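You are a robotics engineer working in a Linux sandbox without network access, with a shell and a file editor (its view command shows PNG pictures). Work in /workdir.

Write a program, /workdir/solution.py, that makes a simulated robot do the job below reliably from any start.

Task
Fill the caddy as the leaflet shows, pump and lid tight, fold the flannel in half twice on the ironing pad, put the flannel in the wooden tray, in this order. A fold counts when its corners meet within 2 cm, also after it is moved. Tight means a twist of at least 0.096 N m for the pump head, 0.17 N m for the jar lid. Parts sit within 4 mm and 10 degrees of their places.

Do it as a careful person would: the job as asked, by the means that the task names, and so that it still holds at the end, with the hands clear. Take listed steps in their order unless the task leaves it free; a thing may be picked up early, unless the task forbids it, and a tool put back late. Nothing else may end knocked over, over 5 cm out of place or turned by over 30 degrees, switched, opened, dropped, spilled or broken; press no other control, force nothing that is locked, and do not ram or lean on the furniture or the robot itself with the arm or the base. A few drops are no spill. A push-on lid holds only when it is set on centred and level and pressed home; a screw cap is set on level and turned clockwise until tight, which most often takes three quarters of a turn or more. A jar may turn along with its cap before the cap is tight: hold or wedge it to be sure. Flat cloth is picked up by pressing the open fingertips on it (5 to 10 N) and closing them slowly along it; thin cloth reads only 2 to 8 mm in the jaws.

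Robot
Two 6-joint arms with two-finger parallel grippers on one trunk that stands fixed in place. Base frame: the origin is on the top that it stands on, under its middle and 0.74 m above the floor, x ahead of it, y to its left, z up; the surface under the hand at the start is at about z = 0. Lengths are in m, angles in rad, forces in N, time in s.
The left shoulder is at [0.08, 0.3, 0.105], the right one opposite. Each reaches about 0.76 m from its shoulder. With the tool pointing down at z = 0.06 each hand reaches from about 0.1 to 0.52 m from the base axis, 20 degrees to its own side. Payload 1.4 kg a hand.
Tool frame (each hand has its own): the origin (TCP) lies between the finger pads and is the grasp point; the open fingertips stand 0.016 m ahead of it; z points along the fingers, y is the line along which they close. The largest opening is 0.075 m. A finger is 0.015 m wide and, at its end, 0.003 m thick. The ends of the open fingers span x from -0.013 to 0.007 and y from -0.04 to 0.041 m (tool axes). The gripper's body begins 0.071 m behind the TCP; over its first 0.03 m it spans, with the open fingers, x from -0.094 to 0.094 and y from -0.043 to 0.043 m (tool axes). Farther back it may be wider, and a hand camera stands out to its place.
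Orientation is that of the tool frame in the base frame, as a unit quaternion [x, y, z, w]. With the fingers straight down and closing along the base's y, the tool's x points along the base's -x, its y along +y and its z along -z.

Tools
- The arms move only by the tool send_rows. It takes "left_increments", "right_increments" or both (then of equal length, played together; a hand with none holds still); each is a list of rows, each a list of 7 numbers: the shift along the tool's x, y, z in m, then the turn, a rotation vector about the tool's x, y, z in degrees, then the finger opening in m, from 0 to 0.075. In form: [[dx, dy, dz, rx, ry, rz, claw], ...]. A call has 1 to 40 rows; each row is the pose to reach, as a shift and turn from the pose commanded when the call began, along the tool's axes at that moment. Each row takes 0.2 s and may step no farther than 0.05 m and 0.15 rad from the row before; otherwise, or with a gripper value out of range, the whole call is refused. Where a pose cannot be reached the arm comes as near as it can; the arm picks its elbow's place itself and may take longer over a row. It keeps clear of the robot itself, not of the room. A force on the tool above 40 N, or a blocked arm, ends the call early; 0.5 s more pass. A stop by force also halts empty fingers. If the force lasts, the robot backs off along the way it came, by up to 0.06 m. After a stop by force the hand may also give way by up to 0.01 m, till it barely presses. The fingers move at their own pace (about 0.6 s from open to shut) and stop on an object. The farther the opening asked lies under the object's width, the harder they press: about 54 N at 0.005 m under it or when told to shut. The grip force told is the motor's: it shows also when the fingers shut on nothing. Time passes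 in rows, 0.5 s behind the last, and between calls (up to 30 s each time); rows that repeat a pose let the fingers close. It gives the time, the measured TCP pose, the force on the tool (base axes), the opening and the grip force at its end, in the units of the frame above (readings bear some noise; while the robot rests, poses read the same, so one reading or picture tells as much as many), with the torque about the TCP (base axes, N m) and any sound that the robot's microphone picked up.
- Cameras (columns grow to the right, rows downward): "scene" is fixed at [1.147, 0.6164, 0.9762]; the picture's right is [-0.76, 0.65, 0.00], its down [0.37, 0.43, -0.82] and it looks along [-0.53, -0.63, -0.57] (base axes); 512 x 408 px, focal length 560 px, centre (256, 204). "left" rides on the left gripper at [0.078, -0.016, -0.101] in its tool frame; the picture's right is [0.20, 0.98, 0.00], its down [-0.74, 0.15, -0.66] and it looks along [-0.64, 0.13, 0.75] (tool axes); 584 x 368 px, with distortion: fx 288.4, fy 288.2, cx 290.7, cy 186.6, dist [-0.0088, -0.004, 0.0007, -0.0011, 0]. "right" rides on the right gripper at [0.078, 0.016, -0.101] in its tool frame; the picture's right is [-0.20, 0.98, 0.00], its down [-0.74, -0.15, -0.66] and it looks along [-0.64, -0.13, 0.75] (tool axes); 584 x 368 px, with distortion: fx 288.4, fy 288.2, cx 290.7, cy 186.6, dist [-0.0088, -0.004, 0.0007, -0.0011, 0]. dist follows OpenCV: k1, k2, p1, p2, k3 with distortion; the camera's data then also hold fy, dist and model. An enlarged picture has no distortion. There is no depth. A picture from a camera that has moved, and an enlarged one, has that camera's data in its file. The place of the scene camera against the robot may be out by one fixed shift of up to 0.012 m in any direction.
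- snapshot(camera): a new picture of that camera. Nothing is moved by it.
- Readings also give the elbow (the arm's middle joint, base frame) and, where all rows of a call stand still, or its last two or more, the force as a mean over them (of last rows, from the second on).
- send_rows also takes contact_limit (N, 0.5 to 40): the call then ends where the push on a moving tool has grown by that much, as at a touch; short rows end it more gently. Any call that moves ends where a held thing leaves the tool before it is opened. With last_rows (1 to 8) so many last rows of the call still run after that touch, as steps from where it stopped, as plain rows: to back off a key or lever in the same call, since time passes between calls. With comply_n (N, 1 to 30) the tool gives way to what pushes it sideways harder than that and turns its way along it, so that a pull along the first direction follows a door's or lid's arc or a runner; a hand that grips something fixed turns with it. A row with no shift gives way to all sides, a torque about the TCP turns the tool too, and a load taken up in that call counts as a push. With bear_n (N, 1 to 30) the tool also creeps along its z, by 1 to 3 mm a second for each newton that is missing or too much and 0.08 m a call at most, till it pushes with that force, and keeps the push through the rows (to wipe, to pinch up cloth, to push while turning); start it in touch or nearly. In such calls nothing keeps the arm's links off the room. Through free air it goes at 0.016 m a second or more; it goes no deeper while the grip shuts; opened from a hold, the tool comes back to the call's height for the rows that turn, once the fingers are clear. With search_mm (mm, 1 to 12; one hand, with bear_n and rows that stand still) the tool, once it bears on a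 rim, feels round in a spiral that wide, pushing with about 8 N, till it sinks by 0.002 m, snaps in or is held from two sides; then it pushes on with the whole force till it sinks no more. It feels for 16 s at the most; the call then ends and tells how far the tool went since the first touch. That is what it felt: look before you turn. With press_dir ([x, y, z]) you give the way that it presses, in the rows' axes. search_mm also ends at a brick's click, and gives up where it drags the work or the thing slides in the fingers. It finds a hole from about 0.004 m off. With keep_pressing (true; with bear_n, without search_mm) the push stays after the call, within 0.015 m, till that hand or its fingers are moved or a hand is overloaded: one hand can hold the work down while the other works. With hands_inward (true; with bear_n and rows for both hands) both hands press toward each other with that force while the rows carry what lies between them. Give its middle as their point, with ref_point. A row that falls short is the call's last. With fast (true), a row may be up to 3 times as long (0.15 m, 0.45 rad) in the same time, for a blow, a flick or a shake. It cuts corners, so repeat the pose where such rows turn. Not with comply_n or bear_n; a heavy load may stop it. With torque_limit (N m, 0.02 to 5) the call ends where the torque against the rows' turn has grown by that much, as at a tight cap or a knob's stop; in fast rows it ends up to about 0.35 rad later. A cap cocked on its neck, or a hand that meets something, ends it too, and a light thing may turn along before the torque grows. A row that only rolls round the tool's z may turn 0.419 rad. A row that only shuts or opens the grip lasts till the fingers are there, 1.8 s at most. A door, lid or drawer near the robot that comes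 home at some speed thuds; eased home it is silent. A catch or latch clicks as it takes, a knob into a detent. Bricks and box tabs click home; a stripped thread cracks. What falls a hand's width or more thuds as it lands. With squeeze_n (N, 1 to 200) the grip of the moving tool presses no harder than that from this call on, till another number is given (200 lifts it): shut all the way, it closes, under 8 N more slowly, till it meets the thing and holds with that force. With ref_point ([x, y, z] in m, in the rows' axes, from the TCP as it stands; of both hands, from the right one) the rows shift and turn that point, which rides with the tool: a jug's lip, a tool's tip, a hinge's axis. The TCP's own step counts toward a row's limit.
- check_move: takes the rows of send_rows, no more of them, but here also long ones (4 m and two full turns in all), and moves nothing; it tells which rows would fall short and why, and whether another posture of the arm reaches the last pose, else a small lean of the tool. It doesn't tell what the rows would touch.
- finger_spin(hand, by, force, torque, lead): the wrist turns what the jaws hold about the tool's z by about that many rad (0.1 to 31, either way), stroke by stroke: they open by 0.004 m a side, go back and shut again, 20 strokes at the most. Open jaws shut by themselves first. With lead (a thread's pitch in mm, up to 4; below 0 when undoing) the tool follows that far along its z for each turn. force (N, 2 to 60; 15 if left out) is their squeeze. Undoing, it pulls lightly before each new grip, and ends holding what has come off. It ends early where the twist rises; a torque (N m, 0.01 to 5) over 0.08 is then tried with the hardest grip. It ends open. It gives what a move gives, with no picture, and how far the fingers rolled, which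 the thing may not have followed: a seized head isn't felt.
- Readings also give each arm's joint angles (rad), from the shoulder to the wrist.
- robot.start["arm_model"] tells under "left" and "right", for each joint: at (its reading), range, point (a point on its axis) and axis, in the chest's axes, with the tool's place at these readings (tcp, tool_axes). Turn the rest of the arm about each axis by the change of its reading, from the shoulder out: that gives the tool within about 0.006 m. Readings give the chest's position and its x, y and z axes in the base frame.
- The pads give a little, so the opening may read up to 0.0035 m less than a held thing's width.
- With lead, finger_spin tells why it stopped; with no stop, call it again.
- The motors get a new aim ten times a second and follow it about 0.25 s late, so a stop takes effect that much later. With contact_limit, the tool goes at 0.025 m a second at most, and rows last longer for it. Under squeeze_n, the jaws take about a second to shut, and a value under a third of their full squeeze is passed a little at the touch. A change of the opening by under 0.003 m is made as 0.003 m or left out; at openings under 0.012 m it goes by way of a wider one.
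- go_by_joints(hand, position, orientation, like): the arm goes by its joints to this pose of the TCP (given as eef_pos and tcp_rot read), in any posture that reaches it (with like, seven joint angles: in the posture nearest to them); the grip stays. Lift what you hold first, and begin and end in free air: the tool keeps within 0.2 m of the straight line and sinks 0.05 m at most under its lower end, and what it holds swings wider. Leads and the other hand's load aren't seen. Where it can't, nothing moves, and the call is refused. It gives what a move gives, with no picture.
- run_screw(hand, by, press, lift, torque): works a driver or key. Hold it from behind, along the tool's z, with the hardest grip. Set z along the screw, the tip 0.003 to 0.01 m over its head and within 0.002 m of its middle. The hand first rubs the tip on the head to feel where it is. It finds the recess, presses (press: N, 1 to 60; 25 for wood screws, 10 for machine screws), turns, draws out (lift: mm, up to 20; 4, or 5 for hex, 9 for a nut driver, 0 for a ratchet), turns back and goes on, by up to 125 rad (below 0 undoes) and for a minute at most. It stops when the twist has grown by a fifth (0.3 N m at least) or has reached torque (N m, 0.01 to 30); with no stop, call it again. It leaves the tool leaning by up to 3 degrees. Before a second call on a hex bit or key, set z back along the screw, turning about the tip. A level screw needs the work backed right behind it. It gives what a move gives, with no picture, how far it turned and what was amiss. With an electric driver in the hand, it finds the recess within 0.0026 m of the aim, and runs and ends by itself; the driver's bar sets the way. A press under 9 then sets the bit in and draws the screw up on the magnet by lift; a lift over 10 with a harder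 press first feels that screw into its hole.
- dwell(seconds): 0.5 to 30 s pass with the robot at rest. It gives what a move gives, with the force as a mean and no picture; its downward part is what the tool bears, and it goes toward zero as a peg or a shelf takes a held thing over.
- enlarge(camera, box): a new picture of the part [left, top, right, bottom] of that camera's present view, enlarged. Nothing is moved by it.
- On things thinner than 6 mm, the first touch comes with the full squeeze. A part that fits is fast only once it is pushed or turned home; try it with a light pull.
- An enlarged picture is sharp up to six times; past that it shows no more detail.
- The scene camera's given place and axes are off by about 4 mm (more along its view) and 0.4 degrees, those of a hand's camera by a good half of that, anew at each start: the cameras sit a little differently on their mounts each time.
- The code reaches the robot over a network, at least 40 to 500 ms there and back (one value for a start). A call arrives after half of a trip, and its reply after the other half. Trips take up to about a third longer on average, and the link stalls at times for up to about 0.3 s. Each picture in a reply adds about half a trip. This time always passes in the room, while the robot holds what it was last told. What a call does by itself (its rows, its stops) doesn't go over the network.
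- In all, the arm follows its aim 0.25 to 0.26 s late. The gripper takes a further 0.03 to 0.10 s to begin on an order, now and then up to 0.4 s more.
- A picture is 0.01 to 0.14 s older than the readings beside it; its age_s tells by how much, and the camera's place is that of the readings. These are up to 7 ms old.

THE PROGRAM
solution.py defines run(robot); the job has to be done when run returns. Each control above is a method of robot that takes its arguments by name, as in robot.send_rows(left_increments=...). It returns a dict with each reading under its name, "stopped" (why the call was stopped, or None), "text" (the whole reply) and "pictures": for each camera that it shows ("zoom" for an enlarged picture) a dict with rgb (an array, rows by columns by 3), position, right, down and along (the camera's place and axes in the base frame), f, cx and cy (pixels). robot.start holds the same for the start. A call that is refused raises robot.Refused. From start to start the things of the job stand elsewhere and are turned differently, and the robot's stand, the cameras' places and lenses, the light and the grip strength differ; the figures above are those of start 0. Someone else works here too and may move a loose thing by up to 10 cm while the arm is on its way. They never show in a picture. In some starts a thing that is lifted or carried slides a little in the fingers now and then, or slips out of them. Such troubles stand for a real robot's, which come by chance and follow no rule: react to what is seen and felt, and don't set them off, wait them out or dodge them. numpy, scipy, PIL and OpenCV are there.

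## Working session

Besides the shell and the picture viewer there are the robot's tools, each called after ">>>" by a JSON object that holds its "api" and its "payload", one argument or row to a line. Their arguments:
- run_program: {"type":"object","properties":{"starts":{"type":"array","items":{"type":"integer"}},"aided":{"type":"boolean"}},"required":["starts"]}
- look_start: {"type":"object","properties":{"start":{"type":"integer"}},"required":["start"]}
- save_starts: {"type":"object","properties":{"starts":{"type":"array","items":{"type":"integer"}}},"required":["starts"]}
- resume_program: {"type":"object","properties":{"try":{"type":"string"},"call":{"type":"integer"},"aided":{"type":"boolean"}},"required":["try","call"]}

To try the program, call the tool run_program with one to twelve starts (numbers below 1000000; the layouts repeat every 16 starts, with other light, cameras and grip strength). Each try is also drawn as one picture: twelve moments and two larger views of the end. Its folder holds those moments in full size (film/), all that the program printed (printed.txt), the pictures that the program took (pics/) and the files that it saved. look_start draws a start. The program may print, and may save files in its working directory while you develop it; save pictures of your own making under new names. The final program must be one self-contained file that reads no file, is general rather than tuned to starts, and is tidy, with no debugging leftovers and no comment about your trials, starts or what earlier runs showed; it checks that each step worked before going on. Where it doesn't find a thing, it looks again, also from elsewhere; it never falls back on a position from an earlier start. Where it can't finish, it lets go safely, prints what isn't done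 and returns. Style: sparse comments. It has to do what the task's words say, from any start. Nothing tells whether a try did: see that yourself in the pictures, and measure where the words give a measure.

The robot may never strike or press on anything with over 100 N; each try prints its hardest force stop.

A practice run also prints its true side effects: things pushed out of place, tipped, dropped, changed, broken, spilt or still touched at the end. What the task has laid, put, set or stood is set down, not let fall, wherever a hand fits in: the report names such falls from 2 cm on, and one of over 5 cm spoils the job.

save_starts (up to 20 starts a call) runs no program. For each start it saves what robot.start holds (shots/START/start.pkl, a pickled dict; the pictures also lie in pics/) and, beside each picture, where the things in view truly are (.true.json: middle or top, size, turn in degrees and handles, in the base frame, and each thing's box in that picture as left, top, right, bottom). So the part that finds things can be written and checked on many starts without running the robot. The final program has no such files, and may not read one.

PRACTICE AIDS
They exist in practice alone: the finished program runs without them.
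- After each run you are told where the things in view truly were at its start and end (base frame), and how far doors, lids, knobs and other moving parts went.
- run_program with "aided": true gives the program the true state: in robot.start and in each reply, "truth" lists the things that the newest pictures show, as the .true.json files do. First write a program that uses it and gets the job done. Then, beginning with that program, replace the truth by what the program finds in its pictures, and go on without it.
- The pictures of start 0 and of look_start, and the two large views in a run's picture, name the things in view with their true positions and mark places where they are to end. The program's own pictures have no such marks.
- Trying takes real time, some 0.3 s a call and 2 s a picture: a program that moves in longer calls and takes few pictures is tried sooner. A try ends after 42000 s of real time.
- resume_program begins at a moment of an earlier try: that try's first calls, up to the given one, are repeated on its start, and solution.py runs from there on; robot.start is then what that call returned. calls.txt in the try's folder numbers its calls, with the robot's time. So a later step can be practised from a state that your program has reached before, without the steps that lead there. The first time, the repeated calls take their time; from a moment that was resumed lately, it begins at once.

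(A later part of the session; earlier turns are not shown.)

```bash
cd /workdir; ls; wc -l src/*.py dev/*.py; cat src/p1_geo.py src/p2_shapes.py
```

```text
dev
pics
runs
shots
solution.py
src
start0
   107 src/p1_geo.py
   233 src/p2_shapes.py
   114 src/p3_view.py
   224 src/p4_map.py
   257 src/p5_arm.py
   157 src/p6_eyes.py
   252 src/p7_job.py
    71 dev/base0.py
    23 dev/c1.py
     1 dev/ck.py
    48 dev/devutil.py
     9 dev/e1.py
    30 dev/e2.py
    31 dev/e3.py
    20 dev/e4.py
    19 dev/e5.py
     7 dev/g2.py
    15 dev/g3.py
     6 dev/grid.py
    15 dev/k1.py
    26 dev/kin.py
     3 dev/lib.py
    25 dev/m1.py
    10 dev/m2.py
    29 dev/m3.py
    20 dev/m4.py
    21 dev/m5.py
    25 dev/m6.py
    18 dev/m7.py
    36 dev/m8.py
    17 dev/meas.py
    14 dev/plot.py
     9 dev/sh.py
    17 dev/sheet.py
    72 dev/shim.py
     8 dev/sub.py
    28 dev/t1.py
    24 dev/t2.py
    26 dev/t3.py
    18 dev/t4.py
    19 dev/t5.py
    34 dev/t6.py
    14 dev/t7.py
    17 dev/t8.py
   218 dev/vis0.py
    24 dev/x1.py
    31 dev/x2.py
    24 dev/x3.py
    46 dev/x4.py
    50 dev/x5.py
    71 dev/x6.py
    15 dev/x7.py
    23 dev/x8.py
    49 dev/x9.py
    79 dev/xa.py
    60 dev/xb.py
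   148 dev/xc.py
    31 dev/xd.py
    47 dev/xr.py
  3085 total
"""Fill the guest caddy, fold the flannel twice and lay it in the wooden tray.

Edge models of the things are fitted to the scene and hand pictures in one filter, which also
learns how far the arms' readings are off. Every move is planned against that map.
"""
from collections import namedtuple
from functools import cached_property

import cv2
import numpy as np
from numpy.linalg import inv, norm
from scipy.sparse.csgraph import dijkstra
from scipy.spatial import ConvexHull
from scipy.spatial.transform import Rotation

MM = 1e-3
DEG = np.pi / 180
X, Y, Z = np.eye(3)
RANDOM = np.random.default_rng(0)


class Trouble(Exception):
    """A step did not work out."""


# ---------------------------------------------------------------- poses

def unit(v):
    return v / np.maximum(norm(v, axis=-1, keepdims=True), 1e-12)


def wrap(angle, period=2 * np.pi):
    return (angle + period / 2) % period - period / 2


def small(twist):
    """Pose from a shift and a rotation vector."""
    twist = np.asarray(twist, float)
    rows = twist.reshape(-1, 6)
    T = np.tile(np.eye(4), (len(rows), 1, 1))
    T[:, :3, :3] = Rotation.from_rotvec(rows[:, 3:]).as_matrix()
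    T[:, :3, 3] = rows[:, :3]
    return T.reshape(*twist.shape[:-1], 4, 4)


def shift(p):
    p = np.asarray(p, float)
    T = np.tile(np.eye(4), (*p.shape[:-1], 1, 1))
    T[..., :3, 3] = p
    return T


def turn(axis, angle):
    return small(np.multiply.outer(angle, np.r_[0, 0, 0, axis]))


def frame(rotation, p):
    T = shift(p)
    T[:3, :3] = rotation.as_matrix()
    return T


def between(A, B):
    """The twist, in A's axes, that takes A to B."""
    D = inv(A) @ B
    turned = Rotation.from_matrix(D[..., :3, :3].reshape(-1, 3, 3)).as_rotvec()
    return np.concatenate([D[..., :3, 3], turned.reshape(*D.shape[:-2], 3)], -1)


def carry(T, points):
    return points @ np.swapaxes(T[..., :3, :3], -1, -2) + T[..., None, :3, 3]


def adjoint(T):
    R = T[:3, :3]
    return np.block([[R, np.cross(T[:3, 3], R.T).T], [np.zeros((3, 3)), R]])


def place_of(T):
    return T[..., :3, 3]


def yaw_of(T):
    return np.arctan2(T[..., 1, 0] - T[..., 0, 1], T[..., 0, 0] + T[..., 1, 1])


def tilt_of(T):
    return np.arccos(np.clip(T[..., 2, 2], -1, 1))


def upright(T):
    return shift(place_of(T)) @ turn(Z, yaw_of(T))


def raised(T, height):
    return shift(np.multiply.outer(height, Z)) @ T


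def aimed(yaw, pitch):
    """Fingers down, then swung out by pitch toward the bearing yaw."""
    return turn(Z, yaw) @ turn(Y, np.pi - np.asarray(pitch))


def spread(shift_sd, turn_sd):
    return np.diag(np.r_[np.broadcast_to(shift_sd, 3) * MM, np.broadcast_to(turn_sd, 3) * DEG] ** 2)


# ---------------------------------------------------------------- shapes (mm)
# An edge point is a place, a tangent and the radius by which the edge is rounded.

def line(a, b, radius=0, step=2.5):
    a, b = np.array(a, float), np.array(b, float)
    n = int(np.clip(norm(b - a) / step, 3, 50))
    t = (np.arange(n)[:, None] + 0.5) / n
    return np.c_[a + (b - a) * t, np.tile(unit(b - a), (n, 1)), np.full(n, radius)]


def loop(corners, radius=0):
    return np.vstack([line(corners[i - 1], corners[i], radius) for i in range(len(corners))])


def rect(x, y0, y1, z, radius=0):
    return loop([(-x, y0, z), (x, y0, z), (x, y1, z), (-x, y1, z)], radius)


def square(half, z, cut, radius=0):
    sides = [line((half, cut - half, z), (half, half - cut, z), radius, 6)]
    for _ in range(3):
        sides.append(sides[-1][:, [1, 0, 2, 4, 3, 5, 6]] * [-1, 1, 1, -1, 1, 1, 1])
    return np.vstack(sides)


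def ring(r, z, y=0, radius=0):
    a = np.linspace(0, 2 * np.pi, max(16, int(r * 2.5)), endpoint=False)
    c, s, one = np.cos(a), np.sin(a), np.ones_like(a)
    return np.c_[r * c, y + r * s, z * one, -s, c, 0 * one, radius * one]


def wall(r, z0, z1):
    return line((0, 0, z0), (0, 0, z1), r)


def posts(x, y, z0, z1, radius=0):
    return np.vstack([line((a, b, z0), (a, b, z1), radius) for a in (-x, x) for b in (-y, y)])


def cylinder(r, z0, z1, y=0, radius=0):
    def distance(P):
        a = np.hypot(P[..., 0], P[..., 1] - y) - r + radius
        b = abs(P[..., 2] - (z0 + z1) / 2) - (z1 - z0) / 2 + radius
        return np.hypot(np.maximum(a, 0), np.maximum(b, 0)) + np.minimum(np.maximum(a, b), 0) - radius
    return distance


def box(x, y0, y1, z0, z1, radius=0, ahead=0):
    middle = np.array([ahead, (y0 + y1) / 2, (z0 + z1) / 2])
    half = np.array([x, (y1 - y0) / 2, (z1 - z0) / 2]) - radius

    def distance(P):
        q = abs(P - middle) - half
        return norm(np.maximum(q, 0), axis=-1) + np.minimum(q.max(-1), 0) - radius
    return distance


def convex(corners):
    faces = ConvexHull(corners).equations
    return lambda P: (P @ faces[:, :3].T + faces[:, 3]).max(-1)


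class Shape:
    """A thing's solid, its edges, its colour and the turn after which it looks the same."""

    def __init__(self, edges, solids=(), holes=(), colour=(0, 0, 0), patches=None, period=0, rough=0.2):
        self.solids, self.holes, self.period, self.rough = solids, holes, period * DEG, rough * MM
        edges = np.vstack(edges)
        edges = np.vstack([edges, edges[edges[:, 6] > 0] * [1, 1, 1, 1, 1, 1, -1]])
        self.points, self.tangents, self.radii = edges[:, :3] * MM, edges[:, 3:6], edges[:, 6] * MM
        self.middle = (self.points.min(0) + self.points.max(0)) / 2
        self.size = (norm(self.points - self.middle, axis=1) + abs(self.radii)).max() + 2 * MM
        self.colour = np.log(np.array(colour) + 40.0)
        patches = self.middle + 0.6 * (self.points - self.middle) if patches is None else patches[:, :3] * MM
        self.patches = patches[np.linspace(0, len(patches) - 1, 18).astype(int)]
        self.facings = {}

    @cached_property
    def skin(self):
        eyes = 9 * np.vstack([turn(Z, np.arange(6) * np.pi / 6)[:, 0, :3] + 0.01 * Z, Z + 0.01 * X])
        P = self.outline(eyes).reshape(-1, 3) / MM
        P = P[np.unique(np.round(P / 4), axis=0, return_index=True)[1]]
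        P = skin(P[ConvexHull(P, qhull_options='QJ').vertices], 10)
        return P[np.unique(np.round(P / (6 * MM)), axis=0, return_index=True)[1]]

    def distance(self, P, hollow=True):
        d = np.min([solid(P / MM) for solid in self.solids], 0)
        for hole in self.holes if hollow else ():
            d = np.maximum(d, -hole(P / MM))
        return d * MM

    def outline(self, eye, index=slice(None)):
        """The edge points as seen from eye: rounded edges show where the sight line grazes them."""
        P, T, r = self.points[index], self.tangents[index], self.radii[index, None]
        sight = eye[..., None, :] - P
        sight = sight - T * (sight * T).sum(-1, keepdims=True)
        k = np.minimum(abs(r) / np.maximum(norm(sight, axis=-1, keepdims=True), 1e-6), 1)
        sight = unit(sight)
        return P + r * np.sqrt(1 - k * k) * np.cross(T, sight) + abs(r) * k * sight

    def hides(self, P, eye):
        hidden = np.zeros(len(P), bool)
        if not self.solids:
            return hidden
        sight = unit(eye - P)
        along = ((self.middle - P) * sight).sum(1)
        chord = self.size ** 2 - ((self.middle - P) ** 2).sum(1) + along ** 2
        live = np.flatnonzero((chord > 0) & (along > -self.size))
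        t = np.maximum(along[live] - np.sqrt(chord[live]), 0.5 * MM)
        end = along[live] + np.sqrt(chord[live])
        while len(live):
            d = self.distance(P[live] + sight[live] * t[:, None]) + 0.3 * MM
            hidden[live[d < 0]] = True
            t = t + np.maximum(d, 0.8 * MM)
            on = (d >= 0) & (t < end)
            live, t, end = live[on], t[on], end[on]
        return hidden

    def facing(self, eyes):
        """For each eye, roughly which edge points the thing itself doesn't hide."""
        sight = unit(eyes - self.middle)
        bins = np.round(np.c_[np.arctan2(sight[:, 1], sight[:, 0]), np.arcsin(sight[:, 2])] / 0.3).astype(int)
        keys, which = np.unique(bins @ [1, 100], return_index=True, return_inverse=True)[1:]
        for a, e in bins[keys].tolist():
            if (a, e) not in self.facings:
                eye = self.middle + (turn(Z, 0.3 * a) @ turn(Y, -0.3 * e))[:3, 0]
                self.facings[a, e] = ~self.hides(self.outline(eye), eye)
        return np.array([self.facings[a, e] for a, e in bins[keys].tolist()])[which]


WELLS = (-102, -36, 30)
SLATS = np.linspace(-34.5, 26.5, 6)
BOARD = [(94, -210, 2), (94, 210, 2), (-64, 210, 265), (-64, -210, 265)]
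SHAPES = {
    'caddy': Shape(
        [rect(48, -138, 66, 18), rect(48, -138, 138, 0.3), line((-48, 66, 13), (-48, 138, 13)),
         line((48, 66, 13), (48, 138, 13)), line((-48, 138, 13), (48, 138, 13)), rect(40.5, 73, 130.5, 13),
         rect(40.5, 73, 130.5, 6)] + [ring(26.1, z, y) for y in WELLS for z in (18, 6)],
        [box(48, -138, 66, 0, 18), box(48, 0, 138, 0, 13)],
        [cylinder(26.1, 6, 30, y) for y in WELLS] + [box(40.5, 73, 130.5, 6, 30)],
        (207, 171, 106), rect(37, -130, 125, 14), 360),
    'bottle': Shape(
        [wall(25, 3, 69), ring(23, 2, radius=2), ring(9, 69, radius=16), wall(11.5, 86, 97),
         ring(11.5, 86), ring(11.5, 98), ring(8, 98)],
        [cylinder(25, 0, 50, radius=2), cylinder(25, 20, 85, radius=16), cylinder(11.5, 60, 98)],
        [cylinder(8, 10, 110)], (66, 110, 84)),
    'jar': Shape(
        [wall(25, 3, 31), ring(23, 2, radius=2), ring(25, 32), wall(23.3, 33, 41), ring(23.3, 42), ring(20.5, 42)],
        [cylinder(25, 0, 32, radius=1), cylinder(23.3, 10, 42)], [cylinder(20.5, 40, 50)], (230, 225, 210)),
    'lid': Shape(
        [wall(26, 1, 13), ring(26, 0), ring(24.5, 12.5, radius=1.5), ring(25.2, 14)],
        [cylinder(26, 0, 14, radius=1)], [cylinder(23.6, -5, 11)], (58, 56, 55)),
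    'holder': Shape(
        [wall(25, 3, 26), ring(23, 2, radius=2), ring(25, 27), ring(22.3, 33), ring(20, 33), ring(20, 26)],
        [cylinder(25, 0, 27, radius=1), cylinder(22.3, 10, 33)], [cylinder(20, 26, 50)], (178, 104, 74)),
    'tealight': Shape(
        [wall(19, 1, 13), ring(19, 0), ring(18.3, 13)], [cylinder(19, 0, 13)], [], (205, 79, 70), ring(11, 13)),
    'shade': Shape(
        [wall(25.5, 1, 54), ring(25.5, 0), ring(25.5, 55), ring(23.3, 55)],
        [cylinder(25.5, 0, 55)], [cylinder(23.3, -5, 60)], (145, 117, 78), np.vstack([ring(23, 12), ring(23, 40)])),
    'dish': Shape(
        [rect(27.5, -39.5, 39.5, 16), rect(27.5, -39.5, 39.5, 0), posts(27.5, 39.5, 1, 15),
         rect(23.5, -35.5, 35.5, 16), rect(23.5, -35.5, 35.5, 10.5)],
        [box(27.5, -39.5, 39.5, 0, 16)], [box(23.5, -35.5, 35.5, 10.5, 30)], (100, 98, 96), period=180),
    'rest': Shape(
        [rect(22.5, y, y + 8, 16) for y in SLATS] + [posts(22.5, 34.5, 1, 15)]
        + [line((x, -34.5, 0), (x, 34.5, 0)) for x in (-22.5, 22.5)],
        [box(22.5, -34.5, 34.5, 0, 11)] + [box(22.5, y, y + 8, 5, 16) for y in SLATS], [], (105, 68, 48), period=180),
    'soap': Shape(
        [rect(15, -26.5, 26.5, 6, 6), rect(15, -26.5, 26.5, 15, 6), posts(15, 26.5, 6, 15, 6)],
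        [box(21, -32.5, 32.5, 0, 21, 6)], [], (248, 235, 160), period=180),
    'block': Shape(
        [rect(26, -26, 26, 54), rect(26, -26, 26, 0), posts(26, 26, 1, 53)],
        [box(26, -26, 26, 0, 54)], [cylinder(4.5, 5, 60)], (140, 103, 61), rect(17, -17, 17, 25), 90),
    'pump': Shape(
        [wall(15.3, 1, 15), ring(15.3, 0), ring(14.6, 17), wall(3.8, 18, 30), wall(9, 30, 39), ring(9, 40),
         ring(9, 30), wall(2.5, -47, -1), line((10, 0, 35.5), (28, 0, 35.5), 3.2, 1)],
        [cylinder(15.3, 0, 17), cylinder(3.8, 0, 35), cylinder(2.5, -47, 0), cylinder(9, 30, 40),
         box(14.3, -3.2, 3.2, 32.3, 38.7, 2.9, 14.3)], [cylinder(12, -1, 12)], (115, 108, 102), wall(1, 3, 38), 360),
    'pad': Shape(
        [square(165, 0.3, 10), square(165, 7, 10), square(161, 19, 10, 3)],
        [box(165, -165, 165, 0, 7), box(164, -164, 164, 0, 22, 3)], [], (211, 201, 185), square(154, 22, 0), 90, 0.8),
    'tray': Shape(
        [square(107, 0.3, 14), square(107, 29, 14), square(101.5, 29.5, 14)],
        [box(107, -107, 107, 0, 29.5)], [box(101.5, -101.5, 101.5, 5, 50)], (151, 102, 58), square(80, 8, 0), 90, 0.8),
    'leaflet': Shape(
        [loop(BOARD)], [convex(BOARD + [(-96, -210, 0), (-96, 210, 0)])], [], (223, 215, 204),
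        loop([(90, -202, 9), (90, 202, 9), (-60, 202, 258), (-60, -202, 258)]), 360, 3),
}

# The hand, in its tool frame; a finger is given from its inner face outward.
FINGER_EDGES = Shape([line((4.4, 0.3, 16.2), (5.15, 2.7, 16), step=0.6),
                      line((5.15, 2.7, 16), (5.35, 7.5, -11.5)), line((5.35, 7.5, -11.5), (5.5, 23.6, -50.2)),
                      line((-6.2, 0.1, 15.2), (-24.75, 0.45, -5.5)), line((-24.75, 0.45, -5.5), (-50, 2.4, -33.3))])
FINGER = [
    [(5, 0, 16), (5, 3, 16), (-7, 0, 16), (-7, 3, 16), (6, 0, -11), (6, 7.5, -11), (-30, 0, -11), (-30, 7, -11)],
    [(6, 0, -11), (6, 7.5, -11), (-30, 0, -11), (-30, 7, -11), (6, 0, -50), (6, 24, -50), (-68, 2, -51),
     (-68, 22, -51)],
    [(x, y, z) for x, inner in ((7, 0), (-70, 2), (-94, 8)) for y in (inner, 25) for z in (-53, -80)]]
PALM = [(x, y, z) for x in (7, -94) for y in (-43, 43) for z in (-70, -101)]


def drum(a, b, r):
    a, b = np.array(a, float), np.array(b, float)
    u = unit(np.cross(b - a, X if abs(unit(b - a)[0]) < 0.9 else Y))
    angles = np.arange(8)[:, None] * np.pi / 4
    rim = 1.04 * r * (np.cos(angles) * u + np.sin(angles) * np.cross(unit(b - a), u))
    return np.vstack([a + rim, b + rim])


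def hand_pieces(side):
    lens = [(x, 16 * side + y, z) for x, z in ((68, -111), (86, -92), (104, -111), (86, -131)) for y in (-15, 15)]
    return [PALM, lens, drum((-44, 0, -90), (-44, 0, -200), 32), drum((-20, 8 * side, -120), (80, 16 * side, -120), 13)]


# The links, each with the joint whose frame it rides on.
LINKS = [(0, drum((0, 0, -105), (0, 0, 40), 50)), (1, drum((0, 0, 0), (0, 0, 290), 42)),
         (2, drum((30, 0, -10), (-80, 0, 20), 45)), (2, drum((-58, 0, 15), (3, 0, 285), 40)),
         (3, drum((0, 0, 0), (-70, 0, 74), 35)), (3, drum((-100, 0, 74), (0, 0, 74), 33))]


def skin(corners, step):
    """Points spread over the surface of a convex piece."""
    corners = np.array(corners, float)
    points = []
    for face in corners[ConvexHull(corners).simplices]:
        n = int(np.ceil(2 * norm(face - np.roll(face, 1, 0), axis=1).max() / step))
        points += [np.array([i, j, n - i - j]) @ face / n for i in range(n + 1) for j in range(n + 1 - i)]
    points = np.array(points)
    first = np.unique(np.round(points / step), axis=0, return_index=True)[1]
    return np.vstack([corners, points[first]]) * MM
```

```bash
cd /workdir; cat src/p3_view.py src/p4_map.py
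```

```text
# ---------------------------------------------------------------- pictures

def lens_pose(picture):
    axes = np.c_[picture['right'], picture['down'], picture['along']]
    return frame(Rotation.from_matrix(axes), picture['position'])


class View:
    """One picture; its pose T is set by the map."""

    def __init__(self, picture, camera):
        self.camera, self.rgb, self.T = camera, picture['rgb'], lens_pose(picture)
        self.f = np.array([picture['f'], picture.get('fy', picture['f'])])
        self.centre = np.array([picture['cx'], picture['cy']]) - 0.5
        self.dist = np.array(picture.get('dist', np.zeros(5)), float)
        self.image = cv2.GaussianBlur(np.log(self.rgb.astype(np.float32) + 40), (0, 0), 0.7)
        self.size = np.array(self.rgb.shape[1::-1])
        self.mask = np.zeros(self.rgb.shape[:2], bool)
        self.ridges = {}

    def pixels(self, P):
        """Pixels of points in the camera's own frame."""
        x = P[..., :2] / np.maximum(P[..., 2:], 1e-3)
        if self.dist.any():
            k1, k2, p1, p2 = self.dist[:4]
            u, v = x[..., :1], x[..., 1:]
            r = np.minimum(u * u + v * v, 3)
            skew = np.concatenate([2 * p1 * u * v + p2 * (r + 2 * u * u), p1 * (r + 2 * v * v) + 2 * p2 * u * v], -1)
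            x = x * (1 + k1 * r + k2 * r * r) + skew * (r < 3)
        return x * self.f + self.centre

    def project(self, P):
        return self.pixels(carry(inv(self.T), P))

    def shows(self, uv, masked=True):
        inside = ((uv > 3) & (uv < self.size - 4)).all(-1)
        return inside & ~self.look_up(self.mask, uv) if masked else inside

    def look_up(self, layer, uv):
        u, v = np.moveaxis(np.clip(np.round(uv), 0, self.size - 1).astype(int), -1, 0)
        return layer[v, u]

    def cover(self, pieces, margin):
        """The pixels that convex pieces, grown by a margin, take up."""
        covered = np.zeros(self.mask.shape, np.uint8)
        for corners in pieces:
            P = carry(inv(self.T), corners)
            if P[:, 2].min() > 0.02:
                hull = cv2.convexHull(np.round(self.pixels(P)).astype(np.int32))
                cv2.fillConvexPoly(covered, hull, 1)
                cv2.polylines(covered, [hull], True, 1, max(1, int(3 + 2 * margin * self.f[0] / P[:, 2].max())))
        return covered > 0

    def find_edges(self, uv, normal, span):
        """Offset along each normal to the likeliest edge within span pixels, and its strength."""
        offsets = np.arange(-2 * span - 2, 2 * span + 3) / 2
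        across = uv[:, None] + normal[:, None] * offsets[:, None]
        along = normal[:, None, ::-1] * [1.2, -1.2]
        profile = sum(cv2.remap(self.image, (across + k * along).astype(np.float32), None, cv2.INTER_LINEAR,
                                borderMode=cv2.BORDER_REPLICATE) for k in (-1, 0, 1)) / 3
        slope = norm(profile[:, 2:] - profile[:, :-2], axis=-1)
        left, middle, right, offsets = slope[:, :-2], slope[:, 1:-1], slope[:, 2:], offsets[2:-2]
        merit = (middle >= left) * (middle > right) * np.sqrt(middle) * np.exp(-(offsets / span) ** 2)
        best = np.arange(len(uv)), merit.argmax(1)
        a, b, c = left[best], middle[best], right[best]
        offset = offsets[best[1]] + np.clip(0.25 * (a - c) / np.minimum(a - 2 * b + c, -1e-6), -0.5, 0.5)
        return offset, (merit[best] > 0) * np.clip((b - 0.015) / 0.06, 0, 1)

    def ridge(self, blur):
        """Per pixel and direction: how much there is an edge near it that runs that way."""
        if blur not in self.ridges:
            gx, gy = (cv2.Sobel(self.image, -1, *order) / 8 for order in ((1, 0), (0, 1)))
            slopes = np.stack([norm(gy * np.cos(a) - gx * np.sin(a), axis=2) for a in np.arange(8) * np.pi / 8], -1)
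            sharp = np.clip(slopes - np.roll(slopes, 4, -1), 0, None).astype(np.float32)
            sharp = cv2.dilate(sharp / (sharp + 0.03), np.ones((2 * blur - 1,) * 2, np.uint8))
            self.ridges[blur] = cv2.GaussianBlur(sharp, (0, 0), 0.8 * blur)
        return self.ridges[blur]

    def likeness(self, colour, uv):
        gap = self.look_up(self.image, uv) - colour
        light = gap.mean(-1, keepdims=True)
        return np.exp(-0.5 * ((light[..., 0] / 0.35) ** 2 + (norm(gap - light, axis=-1) / 0.13) ** 2))

    def average(self, values, uv, weights):
        shown = weights * self.shows(uv)
        return (values * shown).sum(-1) / (0.6 * shown.sum(-1) + 0.4 * weights.sum(-1) + 1e-9)

    def colour_evidence(self, shape, T):
        """Whether the shape's colour shows at each of the poses T (in the camera's frame), and not all round it."""
        uv = self.pixels(carry(T, shape.patches))
        angles = np.arange(10) * np.pi / 5
        halo = self.pixels(carry(T, shape.middle[None]) + 1.1 * shape.size * np.c_[np.cos(angles), np.sin(angles), 0 * angles])
        inside = self.average(2 * self.likeness(shape.colour, uv) - 0.6, uv, np.ones(uv.shape[:-1]))
        return inside - 0.7 * (self.shows(halo) * self.likeness(shape.colour, halo)).mean(-1)

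    def edge_evidence(self, shape, T, blur, index):
        eyes = place_of(inv(T))
        P, facing = shape.outline(eyes, index), shape.facing(eyes)[:, index]
        uv = self.pixels(carry(T, P))
        run = self.pixels(carry(T, P + shape.tangents[index] * MM)) - uv
        way = np.round(np.arctan2(run[..., 1], run[..., 0]) * 8 / np.pi).astype(int) % 8
        edge = np.take_along_axis(self.look_up(self.ridge(blur), uv), way[..., None], -1)[..., 0]
        return self.average(2 * edge - 0.6, uv, facing)


def anneal(rate, guesses, step, blurs=(4, 4, 3, 3, 2, 2, 1, 1, 1)):
    """Random search for the best guess, on ever sharper edges and in ever smaller steps."""
    for i, blur in enumerate(blurs):
        best = guesses[np.argsort(-rate(guesses, blur))[:int(8 + 90 * 0.55 ** i)]]
        guesses = np.vstack([best, step(best[np.arange(300) % len(best)], 0.7 ** i)])
    merit = rate(guesses, blurs[-1])
    return guesses[merit.argmax()], merit.max()


# ---------------------------------------------------------------- the map

ON_TABLE = spread((15, 15, 0.03), (0.02, 0.02, 6))
POST_RADIUS = 0.06
FAR = 0.03


class Map:
    """Poses of things and cameras and the errors of the arms, with one covariance for all."""

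    def __init__(self):
        self.value, self.slot, self.parent, self.arms = {}, {}, {}, {}
        self.cov = np.zeros((0, 0))
        self.things = []

    def set(self, name, value, cov, parent=None):
        if name not in self.slot:
            self.slot[name] = slice(len(self.cov), len(self.cov) + 6)
            self.cov = np.pad(self.cov, (0, 6))
        at = self.slot[name]
        self.cov[at, :] = self.cov[:, at] = 0
        self.cov[at, at] = cov
        self.value[name], self.parent[name] = value, parent
        if name in SHAPES and name not in self.things:
            self.things.append(name)

    def put(self, name, T, cov, parent=None):
        self.set(name, inv(self[parent]) @ T if parent else T, cov, parent)

    def loosen(self, name, cov):
        self.cov[self.slot[name], self.slot[name]] += cov

    def state(self):
        return dict(self.value), self.cov.copy()

    def restore(self, state):
        self.value, self.cov = dict(state[0]), state[1].copy()

    def locate(self, name):
        """The pose in the room, and how it moves with the unknowns."""
        if name is None:
            return np.eye(4), np.zeros((6, len(self.cov)))
        if name in self.arms:
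            return self.arms[name].locate()
        T, J = self.locate(self.parent[name])
        T = T @ self.value[name]
        J[:, self.slot[name]] += adjoint(T)
        return T, J

    def __getitem__(self, name):
        return self.locate(name)[0]

    def doubt(self, name):
        """Covariance of a pose in its own axes."""
        T, J = self.locate(name)
        J = adjoint(inv(T)) @ J
        return J @ self.cov @ J.T

    def distance(self, P, allow):
        """How far the points are from the table, the robot's post and the things, up to FAR, plus their allowances."""
        flat = P.reshape(-1, 3)
        d = np.minimum(np.minimum(flat[:, 2], np.hypot(flat[:, 0], flat[:, 1]) - POST_RADIUS), FAR)
        layers = {}
        for name in self.things:
            if allow.get(name, 0) < 1 and self.parent[name] not in self.arms:
                T, shape = self[name], SHAPES[name]
                corners = carry(T, shape.points)
                low, high = corners.min(0) - FAR - abs(shape.radii).max(), corners.max(0) + FAR + abs(shape.radii).max()
                layer = int(high[2] / 0.05) + 1
                if layer not in layers:
                    index = np.flatnonzero(flat[:, 2] < 0.05 * layer)
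                    layers[layer] = index, flat[index, 0], flat[index, 1]
                index, x, y = layers[layer]
                near = index[(x > low[0]) & (x < high[0]) & (y > low[1]) & (y < high[1])]
                d[near] = np.minimum(d[near], shape.distance(carry(inv(T), flat[near]), name == 'tray') + allow.get(name, 0))
        return d.reshape(P.shape[:-1])

    def aim(self, view):
        view.T = self[view.camera]
        view.mask[:] = False
        for arm in self.arms.values():
            if view.camera == arm.lens:
                view.mask |= view.cover(arm.pieces(own=True), 1.5 * MM + 2 * self.cov[self.slot[arm.lens]][2].max() ** 0.5)
            else:
                view.mask |= view.cover(arm.pieces(), 2 * MM + 0.8 * np.trace(self.doubt(arm.name)[:3, :3]) ** 0.5)

    def in_sight(self, view):
        """Per thing, the edge points that nothing hides."""
        poses = {name: self[name] for name in self.things}
        eye, seen = place_of(view.T), {}
        for name, T in poses.items():
            P = carry(T, SHAPES[name].outline(place_of(inv(T) @ view.T)))
            index = np.flatnonzero(view.shows(view.project(P)))
            for other, To in poses.items():
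                if len(index):
                    back = inv(To)
                    index = index[~SHAPES[other].hides(carry(back, P[index]), carry(back, eye[None])[0])]
            if len(index) >= 6:
                seen[name] = index
        return seen

    def models(self, view):
        for name, index in view.seen.items():
            yield (name, SHAPES[name], index) + self.locate(name)
        for arm in self.arms.values():
            if view.camera == arm.lens and not arm.gripping and arm.width > 0.045:
                J = arm.locate()[1]
                for T in arm.fingers(self[arm.name], arm.width):
                    yield 'fingers', FINGER_EDGES, slice(None), T, J

    def fit(self, views, delta=None):
        """Iterated Kalman update on the edges in the views; notes in each how well the things match."""
        prior, information = dict(self.value), inv(self.cov)
        delta = np.zeros(len(self.cov)) if delta is None else delta
        for step, width in enumerate((1, 1, 0.7, 0.5, 0.3, 0.15, 0, 0, None)):
            for name, value in prior.items():
                change = delta[self.slot[name]]
                self.value[name] = value + change if value.ndim == 1 else value @ small(change)
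            if width is None:
                break
            H, b = information.copy(), -information @ delta
            for view in views:
                if step in (0, 4):
                    self.aim(view)
                    view.seen = self.in_sight(view)
                view.T, lens = self.locate(view.camera)
                view.match = {}
                for name, shape, index, T, J in self.models(view):
                    P = carry(T, shape.outline(place_of(inv(T) @ view.T), index))
                    probes = np.stack([0 * P + X, 0 * P + Y, 0 * P + Z, shape.tangents[index] @ T[:3, :3].T])
                    uv = view.project(P)
                    slopes = (view.project(P + 1e-5 * probes) - uv) / 1e-5
                    normal = unit(slopes[3])[:, ::-1] * [-1, 1]
                    G = (slopes[:3] * normal).sum(-1).T
                    A, J = np.c_[G, np.cross(P, G)], J - lens
                    unsure = np.sqrt(((A @ (J @ self.cov @ J.T)) * A).sum(1).mean())
                    span = int(2.5 + width * min(2 + 2.5 * unsure, 7))
                    offset, strength = view.find_edges(uv, normal, span)
                    noise = np.hypot(0.6, shape.rough * norm(G, axis=1))
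                    weight = strength / (1 + (2.5 * offset / (noise * span)) ** 2) ** 1.5 / (2 * noise) ** 2
                    H += J.T @ ((A.T * weight) @ A) @ J
                    b += J.T @ (A.T @ (weight * offset))
                    view.match[name] = (abs(offset) < 1.5 * noise) * np.minimum(2 * strength, 1)
            delta = delta + np.linalg.solve(H, b)
        self.cov = inv(H)
        self.cov = (self.cov + self.cov.T) / 2
        for view in views:
            view.T = self[view.camera]

    def align(self, view):
        """A first guess for fit, when the camera's pose is too uncertain for it."""
        self.aim(view)
        T, J = self.locate(view.camera)
        J = adjoint(inv(T)) @ J
        cov = J @ self.cov @ J.T + spread(0.5, 0.1)
        sure = inv(cov)
        seen = {name: index[::max(2, len(index) // 60)] for name, index in self.in_sight(view).items()
                if self.parent[name] not in self.arms and name != 'leaflet'}
        if not seen:
            return None
        P = np.vstack([carry(inv(T) @ self[name], SHAPES[name].points[index]) for name, index in seen.items()])
        flow = ((view.pixels(carry(small(1e-5 * np.eye(6)), P)) - view.pixels(P)) / 1e-5).reshape(6, -1)

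        def rate(twists, blur):
            back, merit = inv(T @ small(twists)), -0.004 * (twists @ sure * twists).sum(1)
            for name, index in seen.items():
                at = back @ self[name]
                merit += len(index) / len(P) * (view.edge_evidence(SHAPES[name], at, blur, index)
                                                + 0.1 * blur * view.colour_evidence(SHAPES[name], at))
            return merit

        def step(twists, scale):
            stride = inv(4 * sure + flow @ flow.T / len(P) / (4 * scale) ** 2)
            return twists + RANDOM.multivariate_normal(np.zeros(6), stride, len(twists))

        guesses = RANDOM.multivariate_normal(np.zeros(6), 1.5 * cov, 2500)
        return self.cov @ J.T @ sure @ anneal(rate, guesses, step, (6, 5, 4, 3, 3, 2, 2, 1))[0]

    def overlap(self, name, T):
        """Whether the thing, at each of the poses, would be inside another one."""
        P, inside = carry(T, SHAPES[name].patches[::2]), np.zeros(len(T), bool)
        for other in self.things:
            To, shape = self[other], SHAPES[other]
            if name not in (other, self.parent[other]):
                near = norm(place_of(T) - place_of(To), axis=1) < 1.5 * (shape.size + SHAPES[name].size)
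                inside[near] |= (shape.distance(carry(inv(To), P[near]), False) < -MM).any(-1)
        return inside

    def search(self, name, views, guesses, scatter, index=None):
        """The pose near the guesses at which the views show the thing best, and its merit."""
        shape = SHAPES[name]
        index = slice(None, None, max(1, len(shape.points) // 100)) if index is None else index
        scatter = np.array(scatter) * ([1] * 5 + [shape.period > 0])

        for view in views:
            self.aim(view)
            view.mask |= view.cover([carry(self[other], SHAPES[other].outline(place_of(inv(self[other]) @ view.T)))
                                     for other in self.things if SHAPES[other].size < 0.1
                                     and other not in (name, self.parent.get(name)) and self.parent[other] != name], -MM)

        def colour(T, cap):
            return sum(np.minimum(view.colour_evidence(shape, inv(view.T) @ T), cap) for view in views)

        def rate(T, blur):
            edges = sum(view.edge_evidence(shape, inv(view.T) @ T, blur, index) for view in views)
            return edges + colour(T, 0.12 * blur + 0.1) - 2 * (T[:, 2, 3] < MM) * self.overlap(name, T)

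        def step(T, scale):
            twists = RANDOM.normal(size=(len(T), 6)) * scatter * scale * RANDOM.uniform(0.2, 1, (len(T), 1))
            twists[::7, 5] += (shape.period > 0) * (scale > 0.3) * RANDOM.integers(4, size=len(T[::7])) * np.pi / 2
            return T @ small(twists)

        guesses = guesses[np.argsort(-colour(guesses, 1))[:3000]]
        return anneal(rate, guesses[np.argsort(self.overlap(name, guesses), kind='stable')[:900]], step)

    def search_table(self, name, views, about, reach, swing=np.pi):
        """The same for a thing that stands on the table, within reach of a pose."""
        shape = SHAPES[name]
        twists = RANDOM.uniform(-1, 1, (15000, 6)) * [reach, reach, 0, 0, 0, swing * (shape.period > 0)]
        step = 5 * MM + 0.1 * shape.size
        about = shift(place_of(about) * [1, 1, 0]) @ turn(Z, yaw_of(about))
        return self.search(name, views, about @ small(twists), (step, step, 0, 0, 0, step / shape.size))
```

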